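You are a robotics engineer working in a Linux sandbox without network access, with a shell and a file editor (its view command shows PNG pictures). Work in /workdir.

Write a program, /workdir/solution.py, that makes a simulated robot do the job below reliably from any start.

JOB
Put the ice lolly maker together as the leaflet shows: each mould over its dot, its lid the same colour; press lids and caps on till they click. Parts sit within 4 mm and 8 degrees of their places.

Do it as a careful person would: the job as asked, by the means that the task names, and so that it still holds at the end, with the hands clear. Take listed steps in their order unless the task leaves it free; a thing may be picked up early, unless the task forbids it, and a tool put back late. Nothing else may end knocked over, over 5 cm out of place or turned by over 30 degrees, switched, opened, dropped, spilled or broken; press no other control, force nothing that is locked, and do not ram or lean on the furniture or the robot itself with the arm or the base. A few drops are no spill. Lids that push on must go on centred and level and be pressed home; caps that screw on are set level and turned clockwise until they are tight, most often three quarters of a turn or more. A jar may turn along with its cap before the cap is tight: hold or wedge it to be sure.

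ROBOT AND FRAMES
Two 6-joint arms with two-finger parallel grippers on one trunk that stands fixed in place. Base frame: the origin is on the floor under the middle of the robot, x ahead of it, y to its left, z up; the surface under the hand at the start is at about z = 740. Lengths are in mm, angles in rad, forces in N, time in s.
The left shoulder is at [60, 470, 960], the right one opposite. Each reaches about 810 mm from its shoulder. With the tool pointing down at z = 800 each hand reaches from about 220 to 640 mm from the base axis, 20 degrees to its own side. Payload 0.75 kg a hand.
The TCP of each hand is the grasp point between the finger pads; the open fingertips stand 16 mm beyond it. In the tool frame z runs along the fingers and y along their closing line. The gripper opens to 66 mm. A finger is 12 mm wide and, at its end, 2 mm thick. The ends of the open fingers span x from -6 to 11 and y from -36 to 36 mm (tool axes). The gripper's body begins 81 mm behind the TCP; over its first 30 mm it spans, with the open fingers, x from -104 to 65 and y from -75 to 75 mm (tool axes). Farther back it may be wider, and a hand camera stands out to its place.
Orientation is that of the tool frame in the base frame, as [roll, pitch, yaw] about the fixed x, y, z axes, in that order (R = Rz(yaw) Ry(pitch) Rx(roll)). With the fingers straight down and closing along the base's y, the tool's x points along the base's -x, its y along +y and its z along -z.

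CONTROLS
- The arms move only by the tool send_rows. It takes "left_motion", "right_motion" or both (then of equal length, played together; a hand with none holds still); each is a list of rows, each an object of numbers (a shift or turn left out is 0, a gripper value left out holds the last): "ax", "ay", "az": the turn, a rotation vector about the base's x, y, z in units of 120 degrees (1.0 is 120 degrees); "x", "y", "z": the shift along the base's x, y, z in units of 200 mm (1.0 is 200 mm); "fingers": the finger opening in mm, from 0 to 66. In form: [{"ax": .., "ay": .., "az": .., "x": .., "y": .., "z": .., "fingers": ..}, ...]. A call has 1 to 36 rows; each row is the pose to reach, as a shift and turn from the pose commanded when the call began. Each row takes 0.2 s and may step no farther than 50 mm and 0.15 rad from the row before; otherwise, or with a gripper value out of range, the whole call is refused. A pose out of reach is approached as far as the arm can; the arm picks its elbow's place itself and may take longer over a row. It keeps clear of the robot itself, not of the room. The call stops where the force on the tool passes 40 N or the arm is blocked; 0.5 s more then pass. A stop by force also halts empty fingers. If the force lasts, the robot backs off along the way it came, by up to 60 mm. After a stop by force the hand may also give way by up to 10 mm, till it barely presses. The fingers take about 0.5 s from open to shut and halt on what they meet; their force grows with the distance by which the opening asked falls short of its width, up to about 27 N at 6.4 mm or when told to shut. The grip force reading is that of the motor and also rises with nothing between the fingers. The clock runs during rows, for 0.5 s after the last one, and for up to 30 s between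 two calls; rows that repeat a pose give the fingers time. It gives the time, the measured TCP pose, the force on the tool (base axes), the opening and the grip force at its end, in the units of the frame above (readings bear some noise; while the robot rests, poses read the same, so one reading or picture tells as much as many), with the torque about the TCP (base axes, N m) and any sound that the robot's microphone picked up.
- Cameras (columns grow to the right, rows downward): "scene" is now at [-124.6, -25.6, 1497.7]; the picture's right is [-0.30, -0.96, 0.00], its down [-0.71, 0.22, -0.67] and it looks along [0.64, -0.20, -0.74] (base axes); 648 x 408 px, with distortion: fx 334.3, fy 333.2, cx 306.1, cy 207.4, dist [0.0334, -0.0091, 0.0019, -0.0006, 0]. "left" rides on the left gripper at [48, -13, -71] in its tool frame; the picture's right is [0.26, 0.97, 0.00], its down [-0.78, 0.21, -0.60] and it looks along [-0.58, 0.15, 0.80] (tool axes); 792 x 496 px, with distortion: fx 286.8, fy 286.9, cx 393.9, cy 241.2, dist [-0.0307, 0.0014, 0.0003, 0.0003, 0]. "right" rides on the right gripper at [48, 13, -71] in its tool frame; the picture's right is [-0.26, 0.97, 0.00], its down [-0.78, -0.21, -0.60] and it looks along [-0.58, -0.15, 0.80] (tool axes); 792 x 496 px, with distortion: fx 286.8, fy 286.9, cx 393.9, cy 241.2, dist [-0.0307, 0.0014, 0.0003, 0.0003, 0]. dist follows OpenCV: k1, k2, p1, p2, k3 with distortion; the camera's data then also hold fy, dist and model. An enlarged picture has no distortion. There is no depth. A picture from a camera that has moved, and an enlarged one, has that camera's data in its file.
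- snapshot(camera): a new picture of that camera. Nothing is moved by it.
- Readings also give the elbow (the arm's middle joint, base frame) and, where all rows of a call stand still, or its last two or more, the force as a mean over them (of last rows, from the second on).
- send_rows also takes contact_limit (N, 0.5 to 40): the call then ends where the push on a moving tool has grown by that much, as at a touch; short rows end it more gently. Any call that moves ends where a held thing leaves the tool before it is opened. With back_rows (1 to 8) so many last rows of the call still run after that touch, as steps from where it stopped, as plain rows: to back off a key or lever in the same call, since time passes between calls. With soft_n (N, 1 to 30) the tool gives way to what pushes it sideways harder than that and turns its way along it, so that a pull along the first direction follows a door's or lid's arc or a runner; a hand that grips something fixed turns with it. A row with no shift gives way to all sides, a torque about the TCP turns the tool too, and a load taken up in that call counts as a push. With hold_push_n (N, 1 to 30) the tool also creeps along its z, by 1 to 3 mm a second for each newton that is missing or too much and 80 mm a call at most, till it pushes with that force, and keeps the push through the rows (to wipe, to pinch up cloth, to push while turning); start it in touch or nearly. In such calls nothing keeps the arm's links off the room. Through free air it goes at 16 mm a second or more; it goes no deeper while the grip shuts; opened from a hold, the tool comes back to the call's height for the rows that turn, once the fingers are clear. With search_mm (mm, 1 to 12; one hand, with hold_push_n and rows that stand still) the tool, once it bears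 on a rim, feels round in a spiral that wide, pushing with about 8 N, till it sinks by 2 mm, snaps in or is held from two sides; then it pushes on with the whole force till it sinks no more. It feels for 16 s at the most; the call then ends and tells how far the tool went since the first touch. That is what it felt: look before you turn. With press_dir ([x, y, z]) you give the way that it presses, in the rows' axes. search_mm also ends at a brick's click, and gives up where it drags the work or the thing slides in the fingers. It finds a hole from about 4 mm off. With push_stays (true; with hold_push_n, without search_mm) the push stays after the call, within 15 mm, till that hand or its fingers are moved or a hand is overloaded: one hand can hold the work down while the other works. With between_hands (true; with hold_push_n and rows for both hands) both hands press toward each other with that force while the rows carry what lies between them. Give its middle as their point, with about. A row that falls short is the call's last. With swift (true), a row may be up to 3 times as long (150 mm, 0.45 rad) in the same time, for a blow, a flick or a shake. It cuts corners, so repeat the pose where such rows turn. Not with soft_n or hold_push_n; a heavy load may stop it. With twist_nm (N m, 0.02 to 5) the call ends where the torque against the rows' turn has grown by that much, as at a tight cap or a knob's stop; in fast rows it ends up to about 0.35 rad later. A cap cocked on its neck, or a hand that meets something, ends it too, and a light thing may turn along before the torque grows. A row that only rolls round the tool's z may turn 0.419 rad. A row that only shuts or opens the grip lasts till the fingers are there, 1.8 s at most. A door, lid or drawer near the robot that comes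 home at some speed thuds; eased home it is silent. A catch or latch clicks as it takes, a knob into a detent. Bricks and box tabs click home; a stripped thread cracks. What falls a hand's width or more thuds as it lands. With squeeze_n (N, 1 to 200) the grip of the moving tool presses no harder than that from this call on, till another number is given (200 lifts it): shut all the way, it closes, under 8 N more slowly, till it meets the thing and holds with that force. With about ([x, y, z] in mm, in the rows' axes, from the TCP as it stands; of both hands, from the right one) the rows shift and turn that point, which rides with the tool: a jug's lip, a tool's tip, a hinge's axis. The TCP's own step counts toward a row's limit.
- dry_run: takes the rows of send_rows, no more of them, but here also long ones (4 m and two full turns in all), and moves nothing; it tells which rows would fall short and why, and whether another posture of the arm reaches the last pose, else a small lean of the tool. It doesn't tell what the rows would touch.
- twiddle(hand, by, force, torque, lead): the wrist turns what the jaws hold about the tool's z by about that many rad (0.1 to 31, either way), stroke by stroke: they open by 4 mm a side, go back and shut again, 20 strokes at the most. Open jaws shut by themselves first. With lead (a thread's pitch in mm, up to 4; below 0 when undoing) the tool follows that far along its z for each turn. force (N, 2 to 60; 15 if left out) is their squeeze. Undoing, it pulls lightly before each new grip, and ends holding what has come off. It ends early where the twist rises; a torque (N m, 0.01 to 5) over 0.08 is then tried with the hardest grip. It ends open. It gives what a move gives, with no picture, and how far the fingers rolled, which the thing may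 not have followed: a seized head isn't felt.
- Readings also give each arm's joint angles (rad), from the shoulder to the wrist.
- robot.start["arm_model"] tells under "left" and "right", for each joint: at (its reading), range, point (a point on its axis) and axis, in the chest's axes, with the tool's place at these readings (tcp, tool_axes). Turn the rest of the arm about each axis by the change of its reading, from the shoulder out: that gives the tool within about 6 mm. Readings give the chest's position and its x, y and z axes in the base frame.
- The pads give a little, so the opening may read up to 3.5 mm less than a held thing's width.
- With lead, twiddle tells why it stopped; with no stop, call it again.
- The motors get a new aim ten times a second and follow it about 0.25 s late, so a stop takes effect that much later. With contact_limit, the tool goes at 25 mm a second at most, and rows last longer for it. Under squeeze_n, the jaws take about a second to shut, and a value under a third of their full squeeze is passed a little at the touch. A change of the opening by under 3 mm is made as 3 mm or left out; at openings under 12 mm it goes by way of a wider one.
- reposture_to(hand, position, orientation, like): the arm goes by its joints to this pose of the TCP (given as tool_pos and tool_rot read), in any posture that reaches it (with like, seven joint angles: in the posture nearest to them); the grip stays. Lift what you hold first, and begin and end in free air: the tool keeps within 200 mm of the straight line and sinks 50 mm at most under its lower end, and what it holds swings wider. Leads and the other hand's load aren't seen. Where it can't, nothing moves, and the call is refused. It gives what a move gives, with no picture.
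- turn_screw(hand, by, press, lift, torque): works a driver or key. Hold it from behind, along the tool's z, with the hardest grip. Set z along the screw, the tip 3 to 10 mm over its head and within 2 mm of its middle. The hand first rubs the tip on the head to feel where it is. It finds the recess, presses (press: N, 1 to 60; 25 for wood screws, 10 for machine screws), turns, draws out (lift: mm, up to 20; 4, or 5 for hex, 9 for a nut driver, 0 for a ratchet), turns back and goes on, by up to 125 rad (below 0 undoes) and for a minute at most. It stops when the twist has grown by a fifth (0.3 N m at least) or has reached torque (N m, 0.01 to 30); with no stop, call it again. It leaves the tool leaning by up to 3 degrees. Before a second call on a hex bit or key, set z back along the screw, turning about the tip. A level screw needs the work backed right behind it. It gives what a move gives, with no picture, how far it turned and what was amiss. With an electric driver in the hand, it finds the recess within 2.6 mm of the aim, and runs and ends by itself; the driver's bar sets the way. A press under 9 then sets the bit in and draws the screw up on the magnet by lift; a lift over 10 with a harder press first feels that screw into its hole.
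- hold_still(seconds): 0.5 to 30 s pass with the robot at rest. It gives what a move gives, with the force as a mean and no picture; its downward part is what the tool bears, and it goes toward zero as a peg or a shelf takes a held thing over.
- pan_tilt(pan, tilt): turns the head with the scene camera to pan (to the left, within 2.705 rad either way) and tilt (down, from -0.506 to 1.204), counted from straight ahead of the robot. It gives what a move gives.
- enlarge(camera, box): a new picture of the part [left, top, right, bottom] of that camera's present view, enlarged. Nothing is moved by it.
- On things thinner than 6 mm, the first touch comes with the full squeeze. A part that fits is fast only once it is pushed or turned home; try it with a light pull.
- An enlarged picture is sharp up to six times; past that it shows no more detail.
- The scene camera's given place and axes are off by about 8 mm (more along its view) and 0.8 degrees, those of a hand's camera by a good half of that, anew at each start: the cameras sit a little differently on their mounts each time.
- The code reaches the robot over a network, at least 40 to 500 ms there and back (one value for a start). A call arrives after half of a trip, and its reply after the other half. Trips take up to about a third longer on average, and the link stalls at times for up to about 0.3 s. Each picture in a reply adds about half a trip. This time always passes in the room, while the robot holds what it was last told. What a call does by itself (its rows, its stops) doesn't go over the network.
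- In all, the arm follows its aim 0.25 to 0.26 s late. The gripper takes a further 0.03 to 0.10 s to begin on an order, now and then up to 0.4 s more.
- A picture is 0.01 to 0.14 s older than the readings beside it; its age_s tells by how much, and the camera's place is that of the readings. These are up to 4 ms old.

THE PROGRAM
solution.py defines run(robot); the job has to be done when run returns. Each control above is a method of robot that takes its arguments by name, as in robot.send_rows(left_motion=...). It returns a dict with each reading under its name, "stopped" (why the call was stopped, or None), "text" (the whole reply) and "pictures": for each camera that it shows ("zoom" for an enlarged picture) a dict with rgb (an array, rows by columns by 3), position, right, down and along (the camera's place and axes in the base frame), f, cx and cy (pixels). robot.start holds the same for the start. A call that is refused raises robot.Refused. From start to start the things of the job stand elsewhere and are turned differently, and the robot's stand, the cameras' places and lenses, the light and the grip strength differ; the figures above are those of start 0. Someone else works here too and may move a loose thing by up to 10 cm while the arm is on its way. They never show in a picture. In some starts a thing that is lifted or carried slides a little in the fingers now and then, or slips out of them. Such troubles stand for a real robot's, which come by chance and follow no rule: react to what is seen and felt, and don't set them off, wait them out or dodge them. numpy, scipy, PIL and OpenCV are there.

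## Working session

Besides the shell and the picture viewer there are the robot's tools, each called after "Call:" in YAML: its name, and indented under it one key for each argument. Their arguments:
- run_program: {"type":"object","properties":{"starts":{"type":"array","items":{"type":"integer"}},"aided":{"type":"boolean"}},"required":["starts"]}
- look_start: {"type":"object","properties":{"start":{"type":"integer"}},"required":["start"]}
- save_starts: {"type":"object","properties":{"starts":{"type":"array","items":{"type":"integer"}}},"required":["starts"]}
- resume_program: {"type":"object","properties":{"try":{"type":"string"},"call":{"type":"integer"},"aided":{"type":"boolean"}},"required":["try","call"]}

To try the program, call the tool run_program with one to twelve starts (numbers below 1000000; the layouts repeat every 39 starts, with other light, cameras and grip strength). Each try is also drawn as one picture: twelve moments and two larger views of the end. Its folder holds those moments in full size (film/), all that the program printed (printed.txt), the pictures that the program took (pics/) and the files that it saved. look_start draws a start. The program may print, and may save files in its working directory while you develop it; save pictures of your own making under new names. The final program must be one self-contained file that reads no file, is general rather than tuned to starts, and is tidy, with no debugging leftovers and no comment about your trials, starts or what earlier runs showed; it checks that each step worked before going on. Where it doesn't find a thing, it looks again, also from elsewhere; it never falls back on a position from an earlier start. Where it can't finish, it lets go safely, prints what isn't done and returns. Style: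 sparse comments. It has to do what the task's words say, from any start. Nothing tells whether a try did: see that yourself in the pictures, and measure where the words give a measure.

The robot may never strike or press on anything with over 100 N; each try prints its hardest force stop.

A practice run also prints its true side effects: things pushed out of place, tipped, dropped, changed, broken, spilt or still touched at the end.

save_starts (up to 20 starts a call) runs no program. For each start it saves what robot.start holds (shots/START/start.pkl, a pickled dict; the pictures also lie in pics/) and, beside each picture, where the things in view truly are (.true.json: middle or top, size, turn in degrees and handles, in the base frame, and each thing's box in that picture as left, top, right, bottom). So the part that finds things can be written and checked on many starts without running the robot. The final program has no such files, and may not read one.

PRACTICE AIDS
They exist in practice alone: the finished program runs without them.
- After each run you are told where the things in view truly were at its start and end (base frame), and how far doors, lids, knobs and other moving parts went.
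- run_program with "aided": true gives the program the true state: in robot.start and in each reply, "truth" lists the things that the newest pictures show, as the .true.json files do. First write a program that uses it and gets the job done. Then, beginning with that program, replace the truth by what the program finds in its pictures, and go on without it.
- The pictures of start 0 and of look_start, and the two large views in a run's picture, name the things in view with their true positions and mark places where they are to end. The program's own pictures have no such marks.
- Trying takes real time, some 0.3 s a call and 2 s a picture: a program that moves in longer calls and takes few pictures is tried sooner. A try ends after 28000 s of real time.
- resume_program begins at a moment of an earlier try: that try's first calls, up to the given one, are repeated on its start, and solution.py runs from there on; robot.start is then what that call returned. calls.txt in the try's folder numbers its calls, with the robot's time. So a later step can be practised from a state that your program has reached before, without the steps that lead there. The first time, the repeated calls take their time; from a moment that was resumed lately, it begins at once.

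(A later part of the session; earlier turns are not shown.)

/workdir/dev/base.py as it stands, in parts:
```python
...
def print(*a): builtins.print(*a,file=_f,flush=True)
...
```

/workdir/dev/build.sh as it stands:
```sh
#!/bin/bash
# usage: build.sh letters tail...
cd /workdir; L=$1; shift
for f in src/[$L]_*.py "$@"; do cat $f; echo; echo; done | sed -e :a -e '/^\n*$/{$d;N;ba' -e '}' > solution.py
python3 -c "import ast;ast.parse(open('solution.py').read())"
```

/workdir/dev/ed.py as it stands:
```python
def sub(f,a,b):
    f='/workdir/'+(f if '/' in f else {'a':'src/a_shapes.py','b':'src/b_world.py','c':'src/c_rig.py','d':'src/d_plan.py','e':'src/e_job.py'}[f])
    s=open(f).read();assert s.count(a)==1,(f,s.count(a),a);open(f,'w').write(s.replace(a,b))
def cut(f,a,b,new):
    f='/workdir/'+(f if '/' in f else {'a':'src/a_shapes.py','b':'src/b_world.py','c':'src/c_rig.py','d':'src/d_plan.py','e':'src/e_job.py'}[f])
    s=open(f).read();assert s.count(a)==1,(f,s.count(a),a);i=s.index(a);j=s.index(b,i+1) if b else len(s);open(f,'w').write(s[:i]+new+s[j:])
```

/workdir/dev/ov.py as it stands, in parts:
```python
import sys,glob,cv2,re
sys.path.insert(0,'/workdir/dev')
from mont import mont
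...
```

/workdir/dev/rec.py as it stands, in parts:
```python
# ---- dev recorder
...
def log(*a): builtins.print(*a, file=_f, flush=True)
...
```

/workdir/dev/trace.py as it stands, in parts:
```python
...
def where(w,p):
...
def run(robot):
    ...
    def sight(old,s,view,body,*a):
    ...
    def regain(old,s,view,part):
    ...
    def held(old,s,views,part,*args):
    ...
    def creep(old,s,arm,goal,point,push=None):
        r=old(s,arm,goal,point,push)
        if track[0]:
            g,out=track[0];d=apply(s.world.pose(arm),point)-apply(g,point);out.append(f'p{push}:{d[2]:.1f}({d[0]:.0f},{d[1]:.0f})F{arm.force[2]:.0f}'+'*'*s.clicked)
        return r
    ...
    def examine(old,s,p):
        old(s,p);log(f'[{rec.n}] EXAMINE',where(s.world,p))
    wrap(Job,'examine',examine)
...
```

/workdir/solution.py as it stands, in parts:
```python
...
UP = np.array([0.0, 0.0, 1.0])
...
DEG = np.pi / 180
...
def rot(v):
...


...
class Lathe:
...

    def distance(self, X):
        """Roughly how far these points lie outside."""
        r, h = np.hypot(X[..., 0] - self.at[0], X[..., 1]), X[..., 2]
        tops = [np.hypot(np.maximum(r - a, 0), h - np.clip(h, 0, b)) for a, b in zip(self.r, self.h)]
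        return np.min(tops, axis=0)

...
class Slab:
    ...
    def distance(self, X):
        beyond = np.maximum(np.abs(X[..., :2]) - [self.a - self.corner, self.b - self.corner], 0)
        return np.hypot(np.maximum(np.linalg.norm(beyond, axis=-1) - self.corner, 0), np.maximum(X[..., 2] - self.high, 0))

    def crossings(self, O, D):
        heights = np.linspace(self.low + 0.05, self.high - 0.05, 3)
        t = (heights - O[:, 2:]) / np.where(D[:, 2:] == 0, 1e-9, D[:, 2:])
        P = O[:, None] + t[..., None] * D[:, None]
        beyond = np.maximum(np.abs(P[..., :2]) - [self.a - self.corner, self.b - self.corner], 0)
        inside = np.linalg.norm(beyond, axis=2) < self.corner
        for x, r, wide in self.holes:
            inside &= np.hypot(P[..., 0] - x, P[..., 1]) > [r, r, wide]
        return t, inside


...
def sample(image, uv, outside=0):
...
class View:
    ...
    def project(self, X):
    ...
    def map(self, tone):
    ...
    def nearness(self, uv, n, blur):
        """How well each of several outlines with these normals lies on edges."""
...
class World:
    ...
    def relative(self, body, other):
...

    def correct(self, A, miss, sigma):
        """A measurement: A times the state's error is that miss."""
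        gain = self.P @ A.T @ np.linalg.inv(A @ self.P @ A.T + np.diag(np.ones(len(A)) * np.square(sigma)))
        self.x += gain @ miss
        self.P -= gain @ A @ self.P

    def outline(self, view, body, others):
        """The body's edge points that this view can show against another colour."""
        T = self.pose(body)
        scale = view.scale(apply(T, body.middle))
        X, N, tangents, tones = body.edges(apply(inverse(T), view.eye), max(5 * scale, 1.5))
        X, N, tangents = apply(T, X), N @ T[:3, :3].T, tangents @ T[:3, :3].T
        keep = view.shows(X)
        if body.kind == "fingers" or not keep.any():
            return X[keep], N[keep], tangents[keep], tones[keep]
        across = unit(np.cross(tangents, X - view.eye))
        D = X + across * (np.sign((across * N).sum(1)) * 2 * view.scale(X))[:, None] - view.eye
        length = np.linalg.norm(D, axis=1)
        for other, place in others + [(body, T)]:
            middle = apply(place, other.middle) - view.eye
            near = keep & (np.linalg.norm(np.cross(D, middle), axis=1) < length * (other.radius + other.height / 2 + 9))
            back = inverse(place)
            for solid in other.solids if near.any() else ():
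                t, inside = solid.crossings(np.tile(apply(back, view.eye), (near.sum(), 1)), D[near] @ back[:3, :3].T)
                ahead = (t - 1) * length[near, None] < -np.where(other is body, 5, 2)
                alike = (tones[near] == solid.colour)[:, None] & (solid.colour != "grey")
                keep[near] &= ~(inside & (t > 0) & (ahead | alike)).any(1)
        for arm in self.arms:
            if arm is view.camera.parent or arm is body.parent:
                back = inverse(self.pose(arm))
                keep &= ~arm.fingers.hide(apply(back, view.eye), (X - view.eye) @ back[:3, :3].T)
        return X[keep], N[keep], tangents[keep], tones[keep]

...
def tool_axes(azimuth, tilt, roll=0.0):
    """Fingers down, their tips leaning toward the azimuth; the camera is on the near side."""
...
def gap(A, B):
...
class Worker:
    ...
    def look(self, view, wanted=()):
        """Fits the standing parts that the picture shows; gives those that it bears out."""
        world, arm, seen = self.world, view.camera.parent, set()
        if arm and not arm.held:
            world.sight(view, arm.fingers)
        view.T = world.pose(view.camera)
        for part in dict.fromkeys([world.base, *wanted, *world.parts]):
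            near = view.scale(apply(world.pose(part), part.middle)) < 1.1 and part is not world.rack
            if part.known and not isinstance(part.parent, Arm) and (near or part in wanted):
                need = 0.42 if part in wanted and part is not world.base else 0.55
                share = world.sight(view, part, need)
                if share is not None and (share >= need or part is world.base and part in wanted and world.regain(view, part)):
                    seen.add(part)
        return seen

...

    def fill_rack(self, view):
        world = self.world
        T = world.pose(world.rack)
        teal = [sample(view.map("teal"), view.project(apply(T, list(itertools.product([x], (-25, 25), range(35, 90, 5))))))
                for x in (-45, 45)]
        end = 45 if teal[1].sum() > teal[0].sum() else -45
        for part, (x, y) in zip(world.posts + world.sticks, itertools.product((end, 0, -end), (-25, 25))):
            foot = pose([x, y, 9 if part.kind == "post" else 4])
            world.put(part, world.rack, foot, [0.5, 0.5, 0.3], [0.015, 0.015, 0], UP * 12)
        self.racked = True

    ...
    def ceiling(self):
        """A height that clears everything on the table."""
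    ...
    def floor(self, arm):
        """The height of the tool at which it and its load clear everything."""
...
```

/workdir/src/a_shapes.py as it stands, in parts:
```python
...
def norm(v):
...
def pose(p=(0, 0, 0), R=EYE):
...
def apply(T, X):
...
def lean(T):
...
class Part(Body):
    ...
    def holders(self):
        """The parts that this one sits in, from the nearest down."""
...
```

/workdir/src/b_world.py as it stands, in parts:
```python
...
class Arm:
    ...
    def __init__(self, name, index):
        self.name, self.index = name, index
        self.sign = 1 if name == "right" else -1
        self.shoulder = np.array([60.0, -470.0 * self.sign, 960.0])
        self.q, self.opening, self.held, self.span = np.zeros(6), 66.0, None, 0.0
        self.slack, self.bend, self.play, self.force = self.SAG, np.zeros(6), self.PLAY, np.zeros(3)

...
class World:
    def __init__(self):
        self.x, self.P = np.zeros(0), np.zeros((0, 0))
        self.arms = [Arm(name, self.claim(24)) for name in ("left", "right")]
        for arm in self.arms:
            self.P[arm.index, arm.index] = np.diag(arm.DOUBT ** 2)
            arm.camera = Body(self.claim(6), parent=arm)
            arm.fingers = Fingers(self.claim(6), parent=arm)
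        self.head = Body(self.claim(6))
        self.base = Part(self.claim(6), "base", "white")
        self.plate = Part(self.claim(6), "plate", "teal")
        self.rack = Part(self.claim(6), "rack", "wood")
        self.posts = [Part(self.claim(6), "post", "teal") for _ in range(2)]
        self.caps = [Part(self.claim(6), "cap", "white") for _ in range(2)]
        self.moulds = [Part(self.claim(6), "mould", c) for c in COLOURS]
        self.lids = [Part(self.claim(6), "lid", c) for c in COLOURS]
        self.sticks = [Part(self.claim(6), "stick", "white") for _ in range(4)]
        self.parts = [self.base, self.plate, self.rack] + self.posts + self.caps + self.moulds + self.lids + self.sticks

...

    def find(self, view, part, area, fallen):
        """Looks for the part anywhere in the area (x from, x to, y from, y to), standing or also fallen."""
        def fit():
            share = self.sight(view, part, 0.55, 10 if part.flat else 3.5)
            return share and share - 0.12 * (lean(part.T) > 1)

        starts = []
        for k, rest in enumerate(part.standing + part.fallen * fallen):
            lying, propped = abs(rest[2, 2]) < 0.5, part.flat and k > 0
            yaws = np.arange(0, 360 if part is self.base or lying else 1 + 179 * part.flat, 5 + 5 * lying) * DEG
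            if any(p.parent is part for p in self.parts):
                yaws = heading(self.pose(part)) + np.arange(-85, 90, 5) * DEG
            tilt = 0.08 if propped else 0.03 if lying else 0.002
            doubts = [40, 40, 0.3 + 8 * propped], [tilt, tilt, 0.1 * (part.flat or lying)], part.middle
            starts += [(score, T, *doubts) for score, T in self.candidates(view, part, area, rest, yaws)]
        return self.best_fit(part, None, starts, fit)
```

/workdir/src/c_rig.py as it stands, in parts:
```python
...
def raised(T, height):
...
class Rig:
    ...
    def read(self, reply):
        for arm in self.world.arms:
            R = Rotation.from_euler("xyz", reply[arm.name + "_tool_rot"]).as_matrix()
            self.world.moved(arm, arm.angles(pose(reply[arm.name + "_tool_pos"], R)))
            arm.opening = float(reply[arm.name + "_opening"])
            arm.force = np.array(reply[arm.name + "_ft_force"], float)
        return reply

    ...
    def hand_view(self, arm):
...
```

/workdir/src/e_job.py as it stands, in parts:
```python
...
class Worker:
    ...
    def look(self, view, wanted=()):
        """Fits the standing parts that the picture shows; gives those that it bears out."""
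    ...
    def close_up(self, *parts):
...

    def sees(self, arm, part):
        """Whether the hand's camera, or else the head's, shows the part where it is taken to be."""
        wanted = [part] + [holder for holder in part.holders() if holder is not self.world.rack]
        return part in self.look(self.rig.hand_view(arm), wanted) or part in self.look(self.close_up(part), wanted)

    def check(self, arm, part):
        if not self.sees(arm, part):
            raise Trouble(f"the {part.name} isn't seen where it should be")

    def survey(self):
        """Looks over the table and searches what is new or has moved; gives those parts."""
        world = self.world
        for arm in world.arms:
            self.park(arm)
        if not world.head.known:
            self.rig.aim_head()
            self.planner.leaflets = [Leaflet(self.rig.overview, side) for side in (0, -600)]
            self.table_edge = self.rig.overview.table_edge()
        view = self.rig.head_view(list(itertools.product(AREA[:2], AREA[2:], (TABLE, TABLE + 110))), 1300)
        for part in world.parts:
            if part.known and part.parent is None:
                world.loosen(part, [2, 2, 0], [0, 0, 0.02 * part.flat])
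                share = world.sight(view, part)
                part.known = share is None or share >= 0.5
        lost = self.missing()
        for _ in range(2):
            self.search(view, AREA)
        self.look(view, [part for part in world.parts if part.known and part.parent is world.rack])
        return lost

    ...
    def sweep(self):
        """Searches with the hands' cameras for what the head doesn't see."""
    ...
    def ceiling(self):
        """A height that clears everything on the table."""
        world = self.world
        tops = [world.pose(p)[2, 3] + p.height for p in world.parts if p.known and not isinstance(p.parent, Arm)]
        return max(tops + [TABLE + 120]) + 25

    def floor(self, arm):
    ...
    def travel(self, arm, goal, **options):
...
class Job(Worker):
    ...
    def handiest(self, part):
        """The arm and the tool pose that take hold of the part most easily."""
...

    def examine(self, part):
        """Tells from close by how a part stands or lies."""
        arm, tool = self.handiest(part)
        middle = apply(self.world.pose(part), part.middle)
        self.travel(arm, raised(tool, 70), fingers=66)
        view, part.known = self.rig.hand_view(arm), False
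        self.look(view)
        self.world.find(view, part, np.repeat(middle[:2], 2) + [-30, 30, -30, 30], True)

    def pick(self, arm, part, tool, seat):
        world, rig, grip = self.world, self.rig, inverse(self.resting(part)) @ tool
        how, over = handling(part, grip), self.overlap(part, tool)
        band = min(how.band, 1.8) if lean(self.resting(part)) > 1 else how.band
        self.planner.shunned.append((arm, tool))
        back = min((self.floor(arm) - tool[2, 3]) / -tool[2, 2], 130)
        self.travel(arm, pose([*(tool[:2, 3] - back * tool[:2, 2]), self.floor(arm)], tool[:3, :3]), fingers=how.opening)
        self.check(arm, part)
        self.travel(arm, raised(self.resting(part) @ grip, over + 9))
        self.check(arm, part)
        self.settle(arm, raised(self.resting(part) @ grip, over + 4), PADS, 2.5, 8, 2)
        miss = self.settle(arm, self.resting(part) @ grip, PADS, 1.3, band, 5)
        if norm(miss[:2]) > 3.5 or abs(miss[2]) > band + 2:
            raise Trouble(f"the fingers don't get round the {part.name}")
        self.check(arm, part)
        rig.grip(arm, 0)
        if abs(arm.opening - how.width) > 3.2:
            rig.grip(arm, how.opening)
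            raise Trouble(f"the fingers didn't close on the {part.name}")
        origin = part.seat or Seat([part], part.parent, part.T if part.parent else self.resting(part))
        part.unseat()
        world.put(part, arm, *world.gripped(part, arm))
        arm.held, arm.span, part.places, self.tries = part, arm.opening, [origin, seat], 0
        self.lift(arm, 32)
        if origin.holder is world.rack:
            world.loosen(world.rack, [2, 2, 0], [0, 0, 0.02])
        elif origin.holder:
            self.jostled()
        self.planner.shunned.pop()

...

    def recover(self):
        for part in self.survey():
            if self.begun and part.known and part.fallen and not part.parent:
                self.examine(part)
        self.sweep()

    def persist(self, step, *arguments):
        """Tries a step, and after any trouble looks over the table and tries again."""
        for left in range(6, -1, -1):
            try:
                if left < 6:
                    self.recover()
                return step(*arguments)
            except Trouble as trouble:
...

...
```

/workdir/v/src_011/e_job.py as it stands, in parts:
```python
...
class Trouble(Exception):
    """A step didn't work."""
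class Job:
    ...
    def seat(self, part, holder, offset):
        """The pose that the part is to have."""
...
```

View /workdir/v/a.png

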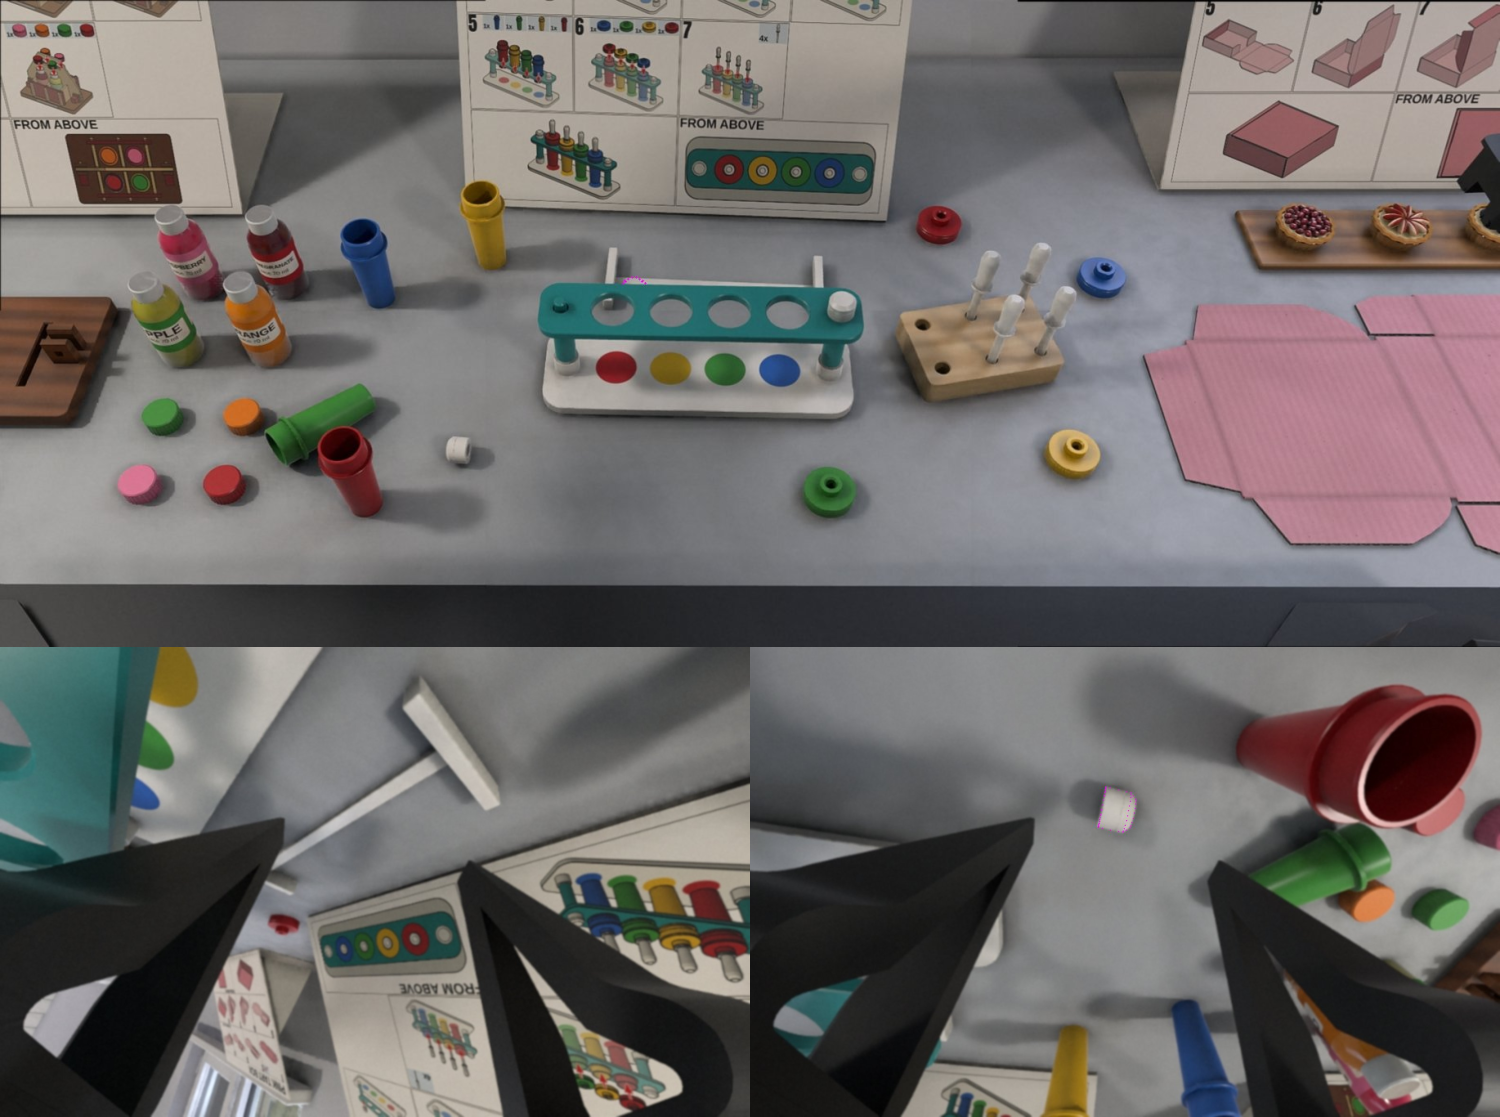

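```bash
cd /workdir/dev; cp -r ../src /tmp/src_024; cat > /tmp/e1.py <<'EOF'
import sys;sys.path.insert(0,'/workdir/dev')
from ed import *
sub('b','''        self.x, self.P = np.zeros(0), np.zeros((0, 0))
''','''        self.x, self.P, self.decoys = np.zeros(0), np.zeros((0, 0)), []
''')
sub('b','''            return share and share - 0.12 * (lean(part.T) > 1)
''','''            middle = apply(self.pose(part), part.middle)
            refuted = sum(kind == part.kind and norm(at - middle) < 20 for kind, at in self.decoys)
            return share and share - 0.12 * (lean(part.T) > 1) - 0.12 * refuted
''')
sub('b','''    def find(self, view, part, area, fallen):''','''    def dismiss(self, part):
        """The part isn't seen from close by: it counts as lost, and that spot as less likely."""
        self.decoys.append((part.kind, apply(self.pose(part), part.middle)))
        part.known = False

    def find(self, view, part, area, fallen):''')
cut('e','''    def sees(self, arm, part):''','''    def survey(self):''','''    def check(self, arm, part):
        """Makes sure that the hand's camera, or else the head's, shows the part where it is taken to be."""
        wanted = [part] + [holder for holder in part.holders() if holder is not self.world.rack]
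        if part not in self.look(self.rig.hand_view(arm), wanted) and part not in self.look(self.close_up(part), wanted):
            if part.places or not part.parent:
                self.world.dismiss(part)
            raise Trouble(f"the {part.name} isn't seen where it should be")

''')
cut('e','''    def examine(self, part):''','''    def pick(self''','''    def examine(self, part):
        """Tells from close by whether a part is there, and how it stands or lies."""
        middle, part.known = apply(self.world.pose(part), part.middle), False
        with contextlib.suppress(Trouble):
            arm, tool = self.handiest(part)
            self.travel(arm, raised(tool, 70), fingers=66)
            view = self.rig.hand_view(arm)
            self.look(view)
            self.world.find(view, part, np.repeat(middle[:2], 2) + [-30, 30, -30, 30], True)
        if not part.known:
            self.world.dismiss(part)
        return part.known

''')
sub('e','''        if not self.sees(arm, part):
            part.known = False
            raise Trouble(f"the {part.name} isn't seen where it was put")
''','''        self.check(arm, part)
''')
sub('e','''        if not self.sees(arm, part):
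            part.known = False
        if seat.unclicked or not part.known:
            raise Trouble(f"the {part.name} isn't home")
''','''        self.check(arm, part)
        if seat.unclicked:
            raise Trouble(f"the {part.name} hasn't clicked")
''')
cut('e','''    def recover(self):''','''    def persist(''','''    def recover(self):
        for _ in range(4):
            lost = self.survey()
            self.sweep()
            free = self.begun and not any(arm.held for arm in self.world.arms)
            if all([self.examine(part) for part in lost if free and part.known and part.fallen and not part.parent]):
                return

''')
sub('dev/trace.py',"old(s,p);log(f'[{rec.n}] EXAMINE',where(s.world,p))","r=old(s,p);log(f'[{rec.n}] EXAMINE',where(s.world,p));return r")
EOF
python3 /tmp/e1.py; grep -n "sees" ../src/*.py; cd ..; dev/build.sh abcde dev/rec.py dev/trace.py; grep -n "ceiling\|floor(" src/e_job.py | head -20
```

```text
128:    def ceiling(self):
134:    def floor(self, arm):
137:            return self.ceiling() + 25
138:        return self.ceiling() + (45 if arm.held.flat else max(25, gap(self.world.pose(arm), self.world.pose(arm.held))[0]))
147:        start, goal, floor = world.pose(arm), self.within_reach(arm, goal), self.floor(arm)
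356:        back = min((self.floor(arm) - tool[2, 3]) / -tool[2, 2], 130)
357:        self.travel(arm, pose([*(tool[:2, 3] - back * tool[:2, 2]), self.floor(arm)], tool[:3, :3]), fingers=how.opening)
426:        self.travel(arm, raised(tool, max(self.ceiling() + 20 * part.flat - self.goal(seat)[2, 3], seat.depth + 20)))
543:                self.travel(arm, pose([x - 120, y - 90 * arm.sign, self.floor(arm)], tool_axes(0.5 * arm.sign, 0.1)))
```

```bash
cd /workdir/dev; cat > /tmp/e1.py <<'EOF'
import sys;sys.path.insert(0,'/workdir/dev')
from ed import *
sub('e','''        tops = [world.pose(p)[2, 3] + p.height for p in world.parts if p.known and not isinstance(p.parent, Arm)]
''','''        tops = [world.pose(p)[2, 3] + p.height for p in world.parts
                if (p.known or p.seat) and not isinstance(p.parent, Arm)]
''')
sub('b','self.slack, self.bend, self.play, self.force = self.SAG, np.zeros(6), self.PLAY, np.zeros(3)','self.slack, self.bend, self.play = self.SAG, np.zeros(6), self.PLAY')
sub('c','''            arm.force = np.array(reply[arm.name + "_ft_force"], float)
''','')
sub('dev/trace.py','arm.force[2]','rec.last[arm.name+"_ft_force"][2]')
EOF
python3 /tmp/e1.py; cd ..; awk 'length>120{print FILENAME":"FNR": "$0}' src/*.py; cat src/*.py > /tmp/all.py; python3 - <<'EOF'
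import ast,re,collections
s=open('/tmp/all.py').read();t=ast.parse(s)
defs=set()
for n in ast.walk(t):
    if isinstance(n,(ast.FunctionDef,ast.ClassDef)): defs.add(n.name)
    if isinstance(n,ast.Attribute) and isinstance(n.ctx,ast.Store): defs.add(n.attr)
    if isinstance(n,ast.Name) and isinstance(n.ctx,ast.Store): defs.add(n.id)
loads=collections.Counter()
for n in ast.walk(t):
    if isinstance(n,ast.Attribute) and isinstance(n.ctx,ast.Load): loads[n.attr]+=1
    if isinstance(n,ast.Name) and isinstance(n.ctx,ast.Load): loads[n.id]+=1
print([d for d in defs if not loads[d]])
for f in ast.walk(t):
    if isinstance(f,ast.FunctionDef):
        st={n.id for n in ast.walk(f) if isinstance(n,ast.Name) and isinstance(n.ctx,ast.Store)}|{a.arg for a in f.args.args}
        ld={n.id for n in ast.walk(f) if isinstance(n,ast.Name) and isinstance(n.ctx,ast.Load)}
        if st-ld-{'_','self'}: print(f.name,st-ld-{'_','self'})
EOF
```

```text
src/a_shapes.py:189:         return np.hypot(np.maximum(np.linalg.norm(beyond, axis=-1) - self.corner, 0), np.maximum(X[..., 2] - self.high, 0))
src/a_shapes.py:461:             self.maps["edges"] = [cv2.distanceTransform(np.uint8(~edges | (np.abs(np.sin(angle - k * np.pi / 8)) > 0.36)),
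src/b_world.py:273:             score = np.mean([view.nearness(uv + np.tensordot(tries, rates, 1), n, blur) for view, uv, n, rates in outlines], 0)
src/c_rig.py:186:             cv2.warpAffine(np.ascontiguousarray(t["rgb"]), M, whole.shape[1::-1], whole, borderMode=cv2.BORDER_TRANSPARENT)
src/d_plan.py:51:         grip = pose(R=rot(UP * np.pi / 2 * part.flat)) @ pose([ahead * slant, across, tip + 6 * slant] - R @ [2.5, 0, 16], R)
src/e_job.py:23:                 if share is not None and (share >= need or part is world.base and part in wanted and world.regain(view, part)):
src/e_job.py:34:         if part not in self.look(self.rig.hand_view(arm), wanted) and part not in self.look(self.close_up(part), wanted):
src/e_job.py:95:         teal = [sample(view.map("teal"), view.project(apply(T, list(itertools.product([x], (-25, 25), range(35, 90, 5))))))
src/e_job.py:111:                     self.travel(arm, pose([x + dx, y + dy * arm.sign, z], tool_axes(azimuth * arm.sign * DEG, tilt * DEG)))
src/e_job.py:139:         return self.ceiling() + (45 if arm.held.flat else max(25, gap(self.world.pose(arm), self.world.pose(arm.held))[0]))
src/e_job.py:358:         self.travel(arm, pose([*(tool[:2, 3] - back * tool[:2, 2]), self.floor(arm)], tool[:3, :3]), fingers=how.opening)
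['correct', '_']
edges {'step', 'eye'}
```

```bash
cd /workdir/dev; cat > /tmp/e1.py <<'EOF'
import sys;sys.path.insert(0,'/workdir/dev')
from ed import *
cut('b','    def correct(self','    def outline(','')
sub('a','''        beyond = np.maximum(np.abs(X[..., :2]) - [self.a - self.corner, self.b - self.corner], 0)
        return np.hypot(np.maximum(np.linalg.norm(beyond, axis=-1) - self.corner, 0), np.maximum(X[..., 2] - self.high, 0))
''','''        return np.hypot(np.maximum(self.outside(X), 0), np.maximum(X[..., 2] - self.high, 0))
''')
sub('a','''    def distance(self, X):
        return np.hypot(np.maximum(self.outside''','''    def outside(self, X):
        """How far these points lie beyond the rim, seen from above."""
        beyond = np.maximum(np.abs(X[..., :2]) - [self.a - self.corner, self.b - self.corner], 0)
        return np.linalg.norm(beyond, axis=-1) - self.corner

    def distance(self, X):
        return np.hypot(np.maximum(self.outside''')
sub('a','''        beyond = np.maximum(np.abs(P[..., :2]) - [self.a - self.corner, self.b - self.corner], 0)
        inside = np.linalg.norm(beyond, axis=2) < self.corner
''','''        inside = self.outside(P) < 0
''')
sub('a','''            self.maps["edges"] = [cv2.distanceTransform(np.uint8(~edges | (np.abs(np.sin(angle - k * np.pi / 8)) > 0.36)),
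                                                        cv2.DIST_L2, 3) for k in range(8)]
''','''            blanks = [~edges | (np.abs(np.sin(angle - k * np.pi / 8)) > 0.36) for k in range(8)]
            self.maps["edges"] = [cv2.distanceTransform(np.uint8(blank), cv2.DIST_L2, 3) for blank in blanks]
''')
sub('b','''            score = np.mean([view.nearness(uv + np.tensordot(tries, rates, 1), n, blur) for view, uv, n, rates in outlines], 0)
''','''            score = np.mean([view.nearness(uv + np.tensordot(tries, rates, 1), n, blur)
                             for view, uv, n, rates in outlines], 0)
''')
sub('c','''            cv2.warpAffine(np.ascontiguousarray(t["rgb"]), M, whole.shape[1::-1], whole, borderMode=cv2.BORDER_TRANSPARENT)
''','''            cv2.warpAffine(np.ascontiguousarray(t["rgb"]), M, whole.shape[1::-1], whole,
                           borderMode=cv2.BORDER_TRANSPARENT)
''')
sub('d','''        grip = pose(R=rot(UP * np.pi / 2 * part.flat)) @ pose([ahead * slant, across, tip + 6 * slant] - R @ [2.5, 0, 16], R)
''','''        grip = pose([ahead * slant, across, tip + 6 * slant] - R @ [2.5, 0, 16], R)
        grip = pose(R=rot(UP * np.pi / 2 * part.flat)) @ grip
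''')
sub('e','''                need = 0.42 if part in wanted and part is not world.base else 0.55
                share = world.sight(view, part, need)
                if share is not None and (share >= need or part is world.base and part in wanted and world.regain(view, part)):
                    seen.add(part)
''','''                anchor = part is world.base and part in wanted
                need = 0.42 if part in wanted and not anchor else 0.55
                share = world.sight(view, part, need)
                if share is not None and (share >= need or anchor and world.regain(view, part)):
                    seen.add(part)
''')
sub('e','''        if part not in self.look(self.rig.hand_view(arm), wanted) and part not in self.look(self.close_up(part), wanted):
            if part.places or not part.parent:
                self.world.dismiss(part)
            raise Trouble(f"the {part.name} isn't seen where it should be")
''','''        if part in self.look(self.rig.hand_view(arm), wanted) or part in self.look(self.close_up(part), wanted):
            return
        if part.places or not part.parent:
            self.world.dismiss(part)
        raise Trouble(f"the {part.name} isn't seen where it should be")
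''')
sub('e','''        teal = [sample(view.map("teal"), view.project(apply(T, list(itertools.product([x], (-25, 25), range(35, 90, 5))))))
                for x in (-45, 45)]
''','''        ends = [apply(T, list(itertools.product([x], (-25, 25), range(35, 90, 5)))) for x in (-45, 45)]
        teal = [sample(view.map("teal"), view.project(points)) for points in ends]
''')
sub('e','''    def fill_rack(self, view):
''','''    def fill_rack(self, view):
        """The posts stand at the rack's teal end, the sticks in its other holes."""
''')
sub('e','''                    self.travel(arm, pose([x + dx, y + dy * arm.sign, z], tool_axes(azimuth * arm.sign * DEG, tilt * DEG)))
''','''                    axes = tool_axes(azimuth * arm.sign * DEG, tilt * DEG)
                    self.travel(arm, pose([x + dx, y + dy * arm.sign, z], axes))
''')
sub('e','''        return self.ceiling() + (45 if arm.held.flat else max(25, gap(self.world.pose(arm), self.world.pose(arm.held))[0]))
''','''        hanging = norm(self.world.relative(arm.held, arm)[:3, 3])
        return self.ceiling() + (45 if arm.held.flat else max(25, hanging))
''')
sub('e','''        self.travel(arm, pose([*(tool[:2, 3] - back * tool[:2, 2]), self.floor(arm)], tool[:3, :3]), fingers=how.opening)
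''','''        lookout = pose([*(tool[:2, 3] - back * tool[:2, 2]), self.floor(arm)], tool[:3, :3])
        self.travel(arm, lookout, fingers=how.opening)
''')
EOF
python3 /tmp/e1.py; cd ..; awk 'length>120{print FILENAME":"FNR": "$0}' src/*.py; dev/build.sh abcde dev/rec.py dev/trace.py; wc -l solution.py
```

```text
1887 solution.py
```

Call:
run_program:
  starts: [86,88,90,94,96,89,95,84]
  aided: true

```text
start 86: the program ran to its end; ended at 977 s after 626 calls; force stops 0; side effects: none; picture: runs/025_start86/film.png
truly, at the start (base frame, mm): lolly stand base middle [471.0, -19.0, 754.0], turned -89.0 degrees; mould plate middle [573.0, 34.0, 757.0], turned -90.0 degrees; stand post middle [493.0, -257.0, 793.0], turned -61.0 degrees; stand post middle [537.0, -233.0, 793.0], turned -61.0 degrees; red lolly mould middle [691.0, 232.0, 784.0], turned 23.0 degrees; lolly stick middle [515.0, -297.0, 795.0], turned -61.0 degrees; yellow lolly mould middle [409.0, 223.0, 784.0], turned 98.0 degrees; lolly stick middle [537.0, -336.0, 795.0], turned -61.0 degrees; green lolly mould middle [496.0, 274.0, 784.0], turned 6.0 degrees; lolly stick middle [559.0, -273.0, 795.0], turned -61.0 degrees; blue lolly mould middle [332.0, 272.0, 784.0], turned 137.0 degrees; lolly stick middle [580.0, -312.0, 795.0], turned -61.0 degrees; post cap middle [379.0, -68.0, 748.0], turned -162.0 degrees; post cap middle [296.0, 208.0, 748.0], turned 95.0 degrees; red mould lid middle [379.0, -232.0, 750.0], turned -149.0 degrees; yellow mould lid middle [647.0, -194.0, 750.0], turned -8.0 degrees
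truly, at the end (base frame, mm): lolly stand base middle [470.0, -20.0, 754.0], turned -89.0 degrees; mould plate middle [469.0, -20.0, 827.0], turned -89.0 degrees; stand post middle [472.0, -135.0, 796.0], turned 9.0 degrees; stand post middle [467.0, 95.0, 796.0], turned 40.0 degrees; red lolly mould middle [467.0, 52.0, 805.0], turned -37.0 degrees; lolly stick middle [469.0, -44.0, 849.0], turned -39.0 degrees; yellow lolly mould middle [468.0, 4.0, 805.0], turned 129.0 degrees; lolly stick middle [471.0, -92.0, 849.0], turned -38.0 degrees; green lolly mould middle [469.0, -44.0, 805.0], turned 35.0 degrees; lolly stick middle [467.0, 52.0, 849.0], turned 31.0 degrees; blue lolly mould middle [471.0, -91.0, 805.0], turned -142.0 degrees; lolly stick middle [468.0, 4.0, 849.0], turned -50.0 degrees; post cap middle [472.0, -135.0, 840.0], turned -152.0 degrees; post cap middle [467.0, 95.0, 840.0], turned 14.0 degrees; red mould lid middle [467.0, 52.0, 850.0], turned -50.0 degrees; yellow mould lid middle [468.0, 4.0, 850.0], turned 33.0 degrees
Trouble: the green lid isn't seen where it should be.
The lolly maker is put together.

start 88: the program ran to its end; ended at 1092 s after 696 calls; force stops 0; side effects: none; picture: runs/025_start88/film.png
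truly, at the start (base frame, mm): lolly stand base middle [404.0, 39.0, 754.0], turned -88.0 degrees; mould plate middle [552.0, -36.0, 757.0], turned -94.0 degrees; stand post middle [459.0, -222.0, 793.0], turned -88.0 degrees; stand post middle [509.0, -220.0, 793.0], turned -88.0 degrees; red lolly mould middle [518.0, 312.0, 784.0], turned -119.0 degrees; lolly stick middle [460.0, -267.0, 795.0], turned -88.0 degrees; yellow lolly mould middle [284.0, 24.0, 784.0], turned 64.0 degrees; lolly stick middle [461.0, -312.0, 795.0], turned -88.0 degrees; green lolly mould middle [611.0, 248.0, 784.0], turned 94.0 degrees; lolly stick middle [510.0, -265.0, 795.0], turned -88.0 degrees; blue lolly mould middle [441.0, 233.0, 784.0], turned 96.0 degrees; lolly stick middle [511.0, -310.0, 795.0], turned -88.0 degrees; post cap middle [265.0, -38.0, 748.0], turned 162.0 degrees; post cap middle [328.0, 284.0, 748.0], turned 17.0 degrees; red mould lid middle [328.0, -217.0, 750.0], turned -40.0 degrees; yellow mould lid middle [280.0, -120.0, 750.0], turned -105.0 degrees
truly, at the end (base frame, mm): lolly stand base middle [403.0, 42.0, 754.0], turned -88.0 degrees; mould plate middle [403.0, 43.0, 827.0], turned -88.0 degrees; stand post middle [408.0, -73.0, 796.0], turned -120.0 degrees; stand post middle [398.0, 157.0, 796.0], turned -150.0 degrees; red lolly mould middle [401.0, 115.0, 805.0], turned -86.0 degrees; lolly stick middle [404.0, 18.0, 849.0], turned -81.0 degrees; yellow lolly mould middle [402.0, 66.0, 805.0], turned 83.0 degrees; lolly stick middle [405.0, -29.0, 849.0], turned -90.0 degrees; green lolly mould middle [404.0, 18.0, 805.0], turned 54.0 degrees; lolly stick middle [402.0, 66.0, 849.0], turned -90.0 degrees; blue lolly mould middle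 [405.0, -29.0, 805.0], turned 106.0 degrees; lolly stick middle [401.0, 115.0, 849.0], turned -129.0 degrees; post cap middle [398.0, 157.0, 840.0], turned 113.0 degrees; post cap middle [408.0, -73.0, 840.0], turned -93.0 degrees; red mould lid middle [401.0, 115.0, 850.0], turned -108.0 degrees; yellow mould lid middle [402.0, 66.0, 850.0], turned -166.0 degrees
Trouble: no hand reaches the cap and its place.
The lolly maker is put together.

start 90: the program ran to its end; ended at 998 s after 707 calls; force stops 0; side effects: none; picture: runs/025_start90/film.png
truly, at the start (base frame, mm): lolly stand base middle [480.0, -27.0, 754.0], turned -95.0 degrees; mould plate middle [624.0, 22.0, 757.0], turned -93.0 degrees; stand post middle [525.0, -205.0, 793.0], turned -86.0 degrees; stand post middle [575.0, -202.0, 793.0], turned -86.0 degrees; red lolly mould middle [363.0, 0.0, 784.0], turned -89.0 degrees; lolly stick middle [528.0, -250.0, 795.0], turned -86.0 degrees; yellow lolly mould middle [640.0, 211.0, 784.0], turned -59.0 degrees; lolly stick middle [531.0, -295.0, 795.0], turned -86.0 degrees; green lolly mould middle [518.0, 180.0, 784.0], turned -135.0 degrees; lolly stick middle [578.0, -247.0, 795.0], turned -86.0 degrees; blue lolly mould middle [353.0, 223.0, 784.0], turned -10.0 degrees; lolly stick middle [581.0, -292.0, 795.0], turned -86.0 degrees; post cap middle [357.0, 107.0, 748.0], turned 155.0 degrees; post cap middle [307.0, -232.0, 748.0], turned 33.0 degrees; red mould lid middle [411.0, -307.0, 750.0], turned -125.0 degrees; yellow mould lid middle [363.0, -175.0, 750.0], turned 175.0 degrees
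truly, at the end (base frame, mm): lolly stand base middle [476.0, -27.0, 754.0], turned -97.0 degrees; mould plate middle [476.0, -26.0, 827.0], turned -97.0 degrees; stand post middle [490.0, 87.0, 796.0], turned 45.0 degrees; stand post middle [463.0, -141.0, 796.0], turned -12.0 degrees; red lolly mould middle [484.0, 45.0, 805.0], turned -97.0 degrees; lolly stick middle [474.0, -50.0, 849.0], turned -70.0 degrees; yellow lolly mould middle [479.0, -3.0, 805.0], turned -88.0 degrees; lolly stick middle [468.0, -97.0, 849.0], turned -68.0 degrees; green lolly mould middle [474.0, -50.0, 805.0], turned 175.0 degrees; lolly stick middle [484.0, 45.0, 849.0], turned -30.0 degrees; blue lolly mould middle [468.0, -98.0, 805.0], turned -123.0 degrees; lolly stick middle [479.0, -4.0, 849.0], turned -40.0 degrees; post cap middle [490.0, 87.0, 840.0], turned 161.0 degrees; post cap middle [463.0, -141.0, 840.0], turned 32.0 degrees; red mould lid middle [484.0, 45.0, 850.0], turned 177.0 degrees; yellow mould lid middle [479.0, -3.0, 850.0], turned -113.0 degrees
Trouble: the post doesn't go into its place.
The lolly maker is put together.

start 94: the program ran to its end; ended at 943 s after 648 calls; force stops 0; side effects: none; picture: runs/025_start94/film.png
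truly, at the start (base frame, mm): lolly stand base middle [514.0, -48.0, 754.0], turned -83.0 degrees; mould plate middle [640.0, -55.0, 757.0], turned -90.0 degrees; stand post middle [552.0, -286.0, 793.0], turned -72.0 degrees; stand post middle [600.0, -271.0, 793.0], turned -72.0 degrees; red lolly mould middle [542.0, 141.0, 784.0], turned 164.0 degrees; lolly stick middle [566.0, -329.0, 795.0], turned -72.0 degrees; yellow lolly mould middle [615.0, 173.0, 784.0], turned 37.0 degrees; lolly stick middle [579.0, -372.0, 795.0], turned -72.0 degrees; green lolly mould middle [468.0, 192.0, 784.0], turned 127.0 degrees; lolly stick middle [613.0, -314.0, 795.0], turned -72.0 degrees; blue lolly mould middle [368.0, 198.0, 784.0], turned -174.0 degrees; lolly stick middle [627.0, -357.0, 795.0], turned -72.0 degrees; post cap middle [407.0, -129.0, 748.0], turned 13.0 degrees; post cap middle [720.0, -258.0, 748.0], turned 46.0 degrees; red mould lid middle [452.0, -368.0, 750.0], turned 168.0 degrees; yellow mould lid middle [365.0, -395.0, 750.0], turned -130.0 degrees
truly, at the end (base frame, mm): lolly stand base middle [513.0, -49.0, 754.0], turned -83.0 degrees; mould plate middle [514.0, -49.0, 827.0], turned -83.0 degrees; stand post middle [499.0, 65.0, 796.0], turned -2.0 degrees; stand post middle [527.0, -163.0, 796.0], turned -8.0 degrees; red lolly mould middle [505.0, 24.0, 805.0], turned 155.0 degrees; lolly stick middle [516.0, -73.0, 849.0], turned -40.0 degrees; yellow lolly mould middle [511.0, -25.0, 805.0], turned 38.0 degrees; lolly stick middle [521.0, -121.0, 849.0], turned -50.0 degrees; green lolly mould middle [516.0, -73.0, 805.0], turned -152.0 degrees; lolly stick middle [505.0, 24.0, 849.0], turned 31.0 degrees; blue lolly mould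 middle [521.0, -121.0, 805.0], turned 168.0 degrees; lolly stick middle [511.0, -26.0, 849.0], turned -30.0 degrees; post cap middle [499.0, 65.0, 840.0], turned 112.0 degrees; post cap middle [527.0, -163.0, 840.0], turned 36.0 degrees; red mould lid middle [505.0, 24.0, 850.0], turned -51.0 degrees; yellow mould lid middle [511.0, -25.0, 850.0], turned 12.0 degrees
Trouble: the green lid isn't seen where it should be.
The lolly maker is put together.

start 96: the program ran to its end; ended at 838 s after 627 calls; force stops 0; side effects: none; picture: runs/025_start96/film.png
truly, at the start (base frame, mm): lolly stand base middle [451.0, -92.0, 754.0], turned 91.0 degrees; mould plate middle [614.0, -47.0, 757.0], turned -83.0 degrees; stand post middle [512.0, -319.0, 793.0], turned -92.0 degrees; stand post middle [562.0, -321.0, 793.0], turned -92.0 degrees; red lolly mould middle [371.0, 230.0, 784.0], turned -12.0 degrees; lolly stick middle [510.0, -364.0, 795.0], turned -92.0 degrees; yellow lolly mould middle [323.0, 88.0, 784.0], turned 69.0 degrees; lolly stick middle [509.0, -409.0, 795.0], turned -92.0 degrees; green lolly mould middle [309.0, -40.0, 784.0], turned 13.0 degrees; lolly stick middle [560.0, -366.0, 795.0], turned -92.0 degrees; blue lolly mould middle [424.0, 124.0, 784.0], turned -92.0 degrees; lolly stick middle [559.0, -411.0, 795.0], turned -92.0 degrees; post cap middle [485.0, 149.0, 748.0], turned -98.0 degrees; post cap middle [446.0, -288.0, 748.0], turned -115.0 degrees; red mould lid middle [322.0, -373.0, 750.0], turned -84.0 degrees; yellow mould lid middle [402.0, -413.0, 750.0], turned -40.0 degrees
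truly, at the end (base frame, mm): lolly stand base middle [449.0, -93.0, 754.0], turned 91.0 degrees; mould plate middle [450.0, -92.0, 827.0], turned -89.0 degrees; stand post middle [448.0, 22.0, 796.0], turned -2.0 degrees; stand post middle [451.0, -208.0, 796.0], turned 9.0 degrees; red lolly mould middle [450.0, -164.0, 805.0], turned 29.0 degrees; lolly stick middle [449.0, -68.0, 849.0], turned -60.0 degrees; yellow lolly mould middle [451.0, -116.0, 805.0], turned 60.0 degrees; lolly stick middle [450.0, -164.0, 849.0], turned -69.0 degrees; green lolly mould middle [449.0, -69.0, 805.0], turned 2.0 degrees; lolly stick middle [451.0, -116.0, 849.0], turned -71.0 degrees; blue lolly mould middle [449.0, -20.0, 805.0], turned -131.0 degrees; lolly stick middle [448.0, -20.0, 849.0], turned -51.0 degrees; post cap middle [448.0, 22.0, 840.0], turned -27.0 degrees; post cap middle [451.0, -208.0, 840.0], turned -155.0 degrees; red mould lid middle [450.0, -164.0, 850.0], turned -54.0 degrees; yellow mould lid middle [451.0, -116.0, 850.0], turned -39.0 degrees
The lolly maker is put together.

start 89: the program ran to its end; ended at 1041 s after 690 calls; force stops 0; side effects: none; picture: runs/025_start89/film.png
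truly, at the start (base frame, mm): lolly stand base middle [418.0, -71.0, 754.0], turned -88.0 degrees; mould plate middle [537.0, -94.0, 757.0], turned -92.0 degrees; stand post middle [506.0, -291.0, 793.0], turned -78.0 degrees; stand post middle [555.0, -281.0, 793.0], turned -78.0 degrees; red lolly mould middle [363.0, 131.0, 784.0], turned -169.0 degrees; lolly stick middle [515.0, -335.0, 795.0], turned -78.0 degrees; yellow lolly mould middle [430.0, 216.0, 784.0], turned 89.0 degrees; lolly stick middle [525.0, -379.0, 795.0], turned -78.0 degrees; green lolly mould middle [505.0, 240.0, 784.0], turned 69.0 degrees; lolly stick middle [564.0, -325.0, 795.0], turned -78.0 degrees; blue lolly mould middle [293.0, 47.0, 784.0], turned -47.0 degrees; lolly stick middle [574.0, -369.0, 795.0], turned -78.0 degrees; post cap middle [581.0, 197.0, 748.0], turned -32.0 degrees; post cap middle [524.0, 124.0, 748.0], turned 120.0 degrees; red mould lid middle [287.0, -362.0, 750.0], turned -177.0 degrees; yellow mould lid middle [257.0, -147.0, 750.0], turned 25.0 degrees
truly, at the end (base frame, mm): lolly stand base middle [418.0, -70.0, 754.0], turned -88.0 degrees; mould plate middle [418.0, -70.0, 827.0], turned -89.0 degrees; stand post middle [415.0, 45.0, 796.0], turned 0.0 degrees; stand post middle [420.0, -185.0, 796.0], turned 10.0 degrees; red lolly mould middle [416.0, 3.0, 805.0], turned -169.0 degrees; lolly stick middle [420.0, -143.0, 849.0], turned -49.0 degrees; yellow lolly mould middle [417.0, -46.0, 805.0], turned 30.0 degrees; lolly stick middle [417.0, -46.0, 849.0], turned -39.0 degrees; green lolly mould middle [418.0, -94.0, 805.0], turned -31.0 degrees; lolly stick middle [418.0, -93.0, 849.0], turned -40.0 degrees; blue lolly mould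 middle [420.0, -142.0, 805.0], turned -58.0 degrees; lolly stick middle [415.0, 3.0, 849.0], turned -39.0 degrees; post cap middle [415.0, 45.0, 840.0], turned -94.0 degrees; post cap middle [421.0, -185.0, 840.0], turned 111.0 degrees; red mould lid middle [416.0, 3.0, 850.0], turned 114.0 degrees; yellow mould lid middle [417.0, -46.0, 850.0], turned -75.0 degrees
The lolly maker is put together.

start 95: the program ran to its end; ended at 915 s after 637 calls; force stops 0; side effects: none; picture: runs/025_start95/film.png
truly, at the start (base frame, mm): lolly stand base middle [432.0, -54.0, 754.0], turned -96.0 degrees; mould plate middle [554.0, -50.0, 757.0], turned -83.0 degrees; stand post middle [508.0, -231.0, 793.0], turned -86.0 degrees; stand post middle [558.0, -227.0, 793.0], turned -86.0 degrees; red lolly mould middle [546.0, 263.0, 784.0], turned 11.0 degrees; lolly stick middle [511.0, -276.0, 795.0], turned -86.0 degrees; yellow lolly mould middle [473.0, 157.0, 784.0], turned -80.0 degrees; lolly stick middle [514.0, -321.0, 795.0], turned -86.0 degrees; green lolly mould middle [432.0, 238.0, 784.0], turned 35.0 degrees; lolly stick middle [561.0, -272.0, 795.0], turned -86.0 degrees; blue lolly mould middle [325.0, 141.0, 784.0], turned -5.0 degrees; lolly stick middle [564.0, -317.0, 795.0], turned -86.0 degrees; post cap middle [576.0, 115.0, 748.0], turned -97.0 degrees; post cap middle [306.0, 45.0, 748.0], turned 65.0 degrees; red mould lid middle [303.0, -34.0, 750.0], turned 147.0 degrees; yellow mould lid middle [260.0, -325.0, 750.0], turned -90.0 degrees
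truly, at the end (base frame, mm): lolly stand base middle [430.0, -56.0, 754.0], turned -95.0 degrees; mould plate middle [430.0, -55.0, 827.0], turned -95.0 degrees; stand post middle [440.0, 59.0, 796.0], turned -9.0 degrees; stand post middle [420.0, -171.0, 796.0], turned -129.0 degrees; red lolly mould middle [436.0, 17.0, 805.0], turned -57.0 degrees; lolly stick middle [431.0, -31.0, 849.0], turned -60.0 degrees; yellow lolly mould middle [431.0, -31.0, 805.0], turned -111.0 degrees; lolly stick middle [423.0, -127.0, 849.0], turned -60.0 degrees; green lolly mould middle [427.0, -79.0, 805.0], turned -46.0 degrees; lolly stick middle [427.0, -79.0, 849.0], turned -60.0 degrees; blue lolly mould middle [423.0, -127.0, 805.0], turned 4.0 degrees; lolly stick middle [436.0, 17.0, 849.0], turned -50.0 degrees; post cap middle [440.0, 59.0, 840.0], turned -76.0 degrees; post cap middle [420.0, -171.0, 840.0], turned 48.0 degrees; red mould lid middle [436.0, 17.0, 850.0], turned 179.0 degrees; yellow mould lid middle [431.0, -31.0, 850.0], turned 169.0 degrees
The lolly maker is put together.

start 84: the program ran to its end; ended at 971 s after 633 calls; force stops 0; side effects: none; picture: runs/025_start84/film.png
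truly, at the start (base frame, mm): lolly stand base middle [525.0, -70.0, 754.0], turned -88.0 degrees; mould plate middle [631.0, -66.0, 757.0], turned -90.0 degrees; stand post middle [593.0, -268.0, 793.0], turned -108.0 degrees; stand post middle [640.0, -283.0, 793.0], turned -108.0 degrees; red lolly mould middle [530.0, 284.0, 784.0], turned 1.0 degrees; lolly stick middle [579.0, -311.0, 795.0], turned -108.0 degrees; yellow lolly mould middle [554.0, 129.0, 784.0], turned -32.0 degrees; lolly stick middle [566.0, -354.0, 795.0], turned -108.0 degrees; green lolly mould middle [361.0, 167.0, 784.0], turned -112.0 degrees; lolly stick middle [627.0, -326.0, 795.0], turned -108.0 degrees; blue lolly mould middle [474.0, 206.0, 784.0], turned 163.0 degrees; lolly stick middle [613.0, -369.0, 795.0], turned -108.0 degrees; post cap middle [374.0, 19.0, 748.0], turned 135.0 degrees; post cap middle [470.0, 99.0, 748.0], turned 39.0 degrees; red mould lid middle [395.0, -69.0, 750.0], turned 35.0 degrees; yellow mould lid middle [490.0, -318.0, 750.0], turned -63.0 degrees
truly, at the end (base frame, mm): lolly stand base middle [524.0, -71.0, 754.0], turned -88.0 degrees; mould plate middle [524.0, -70.0, 827.0], turned -88.0 degrees; stand post middle [519.0, 44.0, 796.0], turned -21.0 degrees; stand post middle [528.0, -186.0, 796.0], turned 0.0 degrees; red lolly mould middle [521.0, 2.0, 805.0], turned -138.0 degrees; lolly stick middle [526.0, -142.0, 849.0], turned -90.0 degrees; yellow lolly mould middle [523.0, -47.0, 805.0], turned -81.0 degrees; lolly stick middle [525.0, -93.0, 849.0], turned -81.0 degrees; green lolly mould middle [525.0, -94.0, 805.0], turned 157.0 degrees; lolly stick middle [521.0, 2.0, 849.0], turned -40.0 degrees; blue lolly mould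 middle [526.0, -142.0, 805.0], turned 121.0 degrees; lolly stick middle [523.0, -47.0, 849.0], turned -60.0 degrees; post cap middle [528.0, -186.0, 840.0], turned 106.0 degrees; post cap middle [519.0, 44.0, 840.0], turned -3.0 degrees; red mould lid middle [521.0, 2.0, 850.0], turned 65.0 degrees; yellow mould lid middle [523.0, -47.0, 850.0], turned 18.0 degrees
The lolly maker is put together.
```

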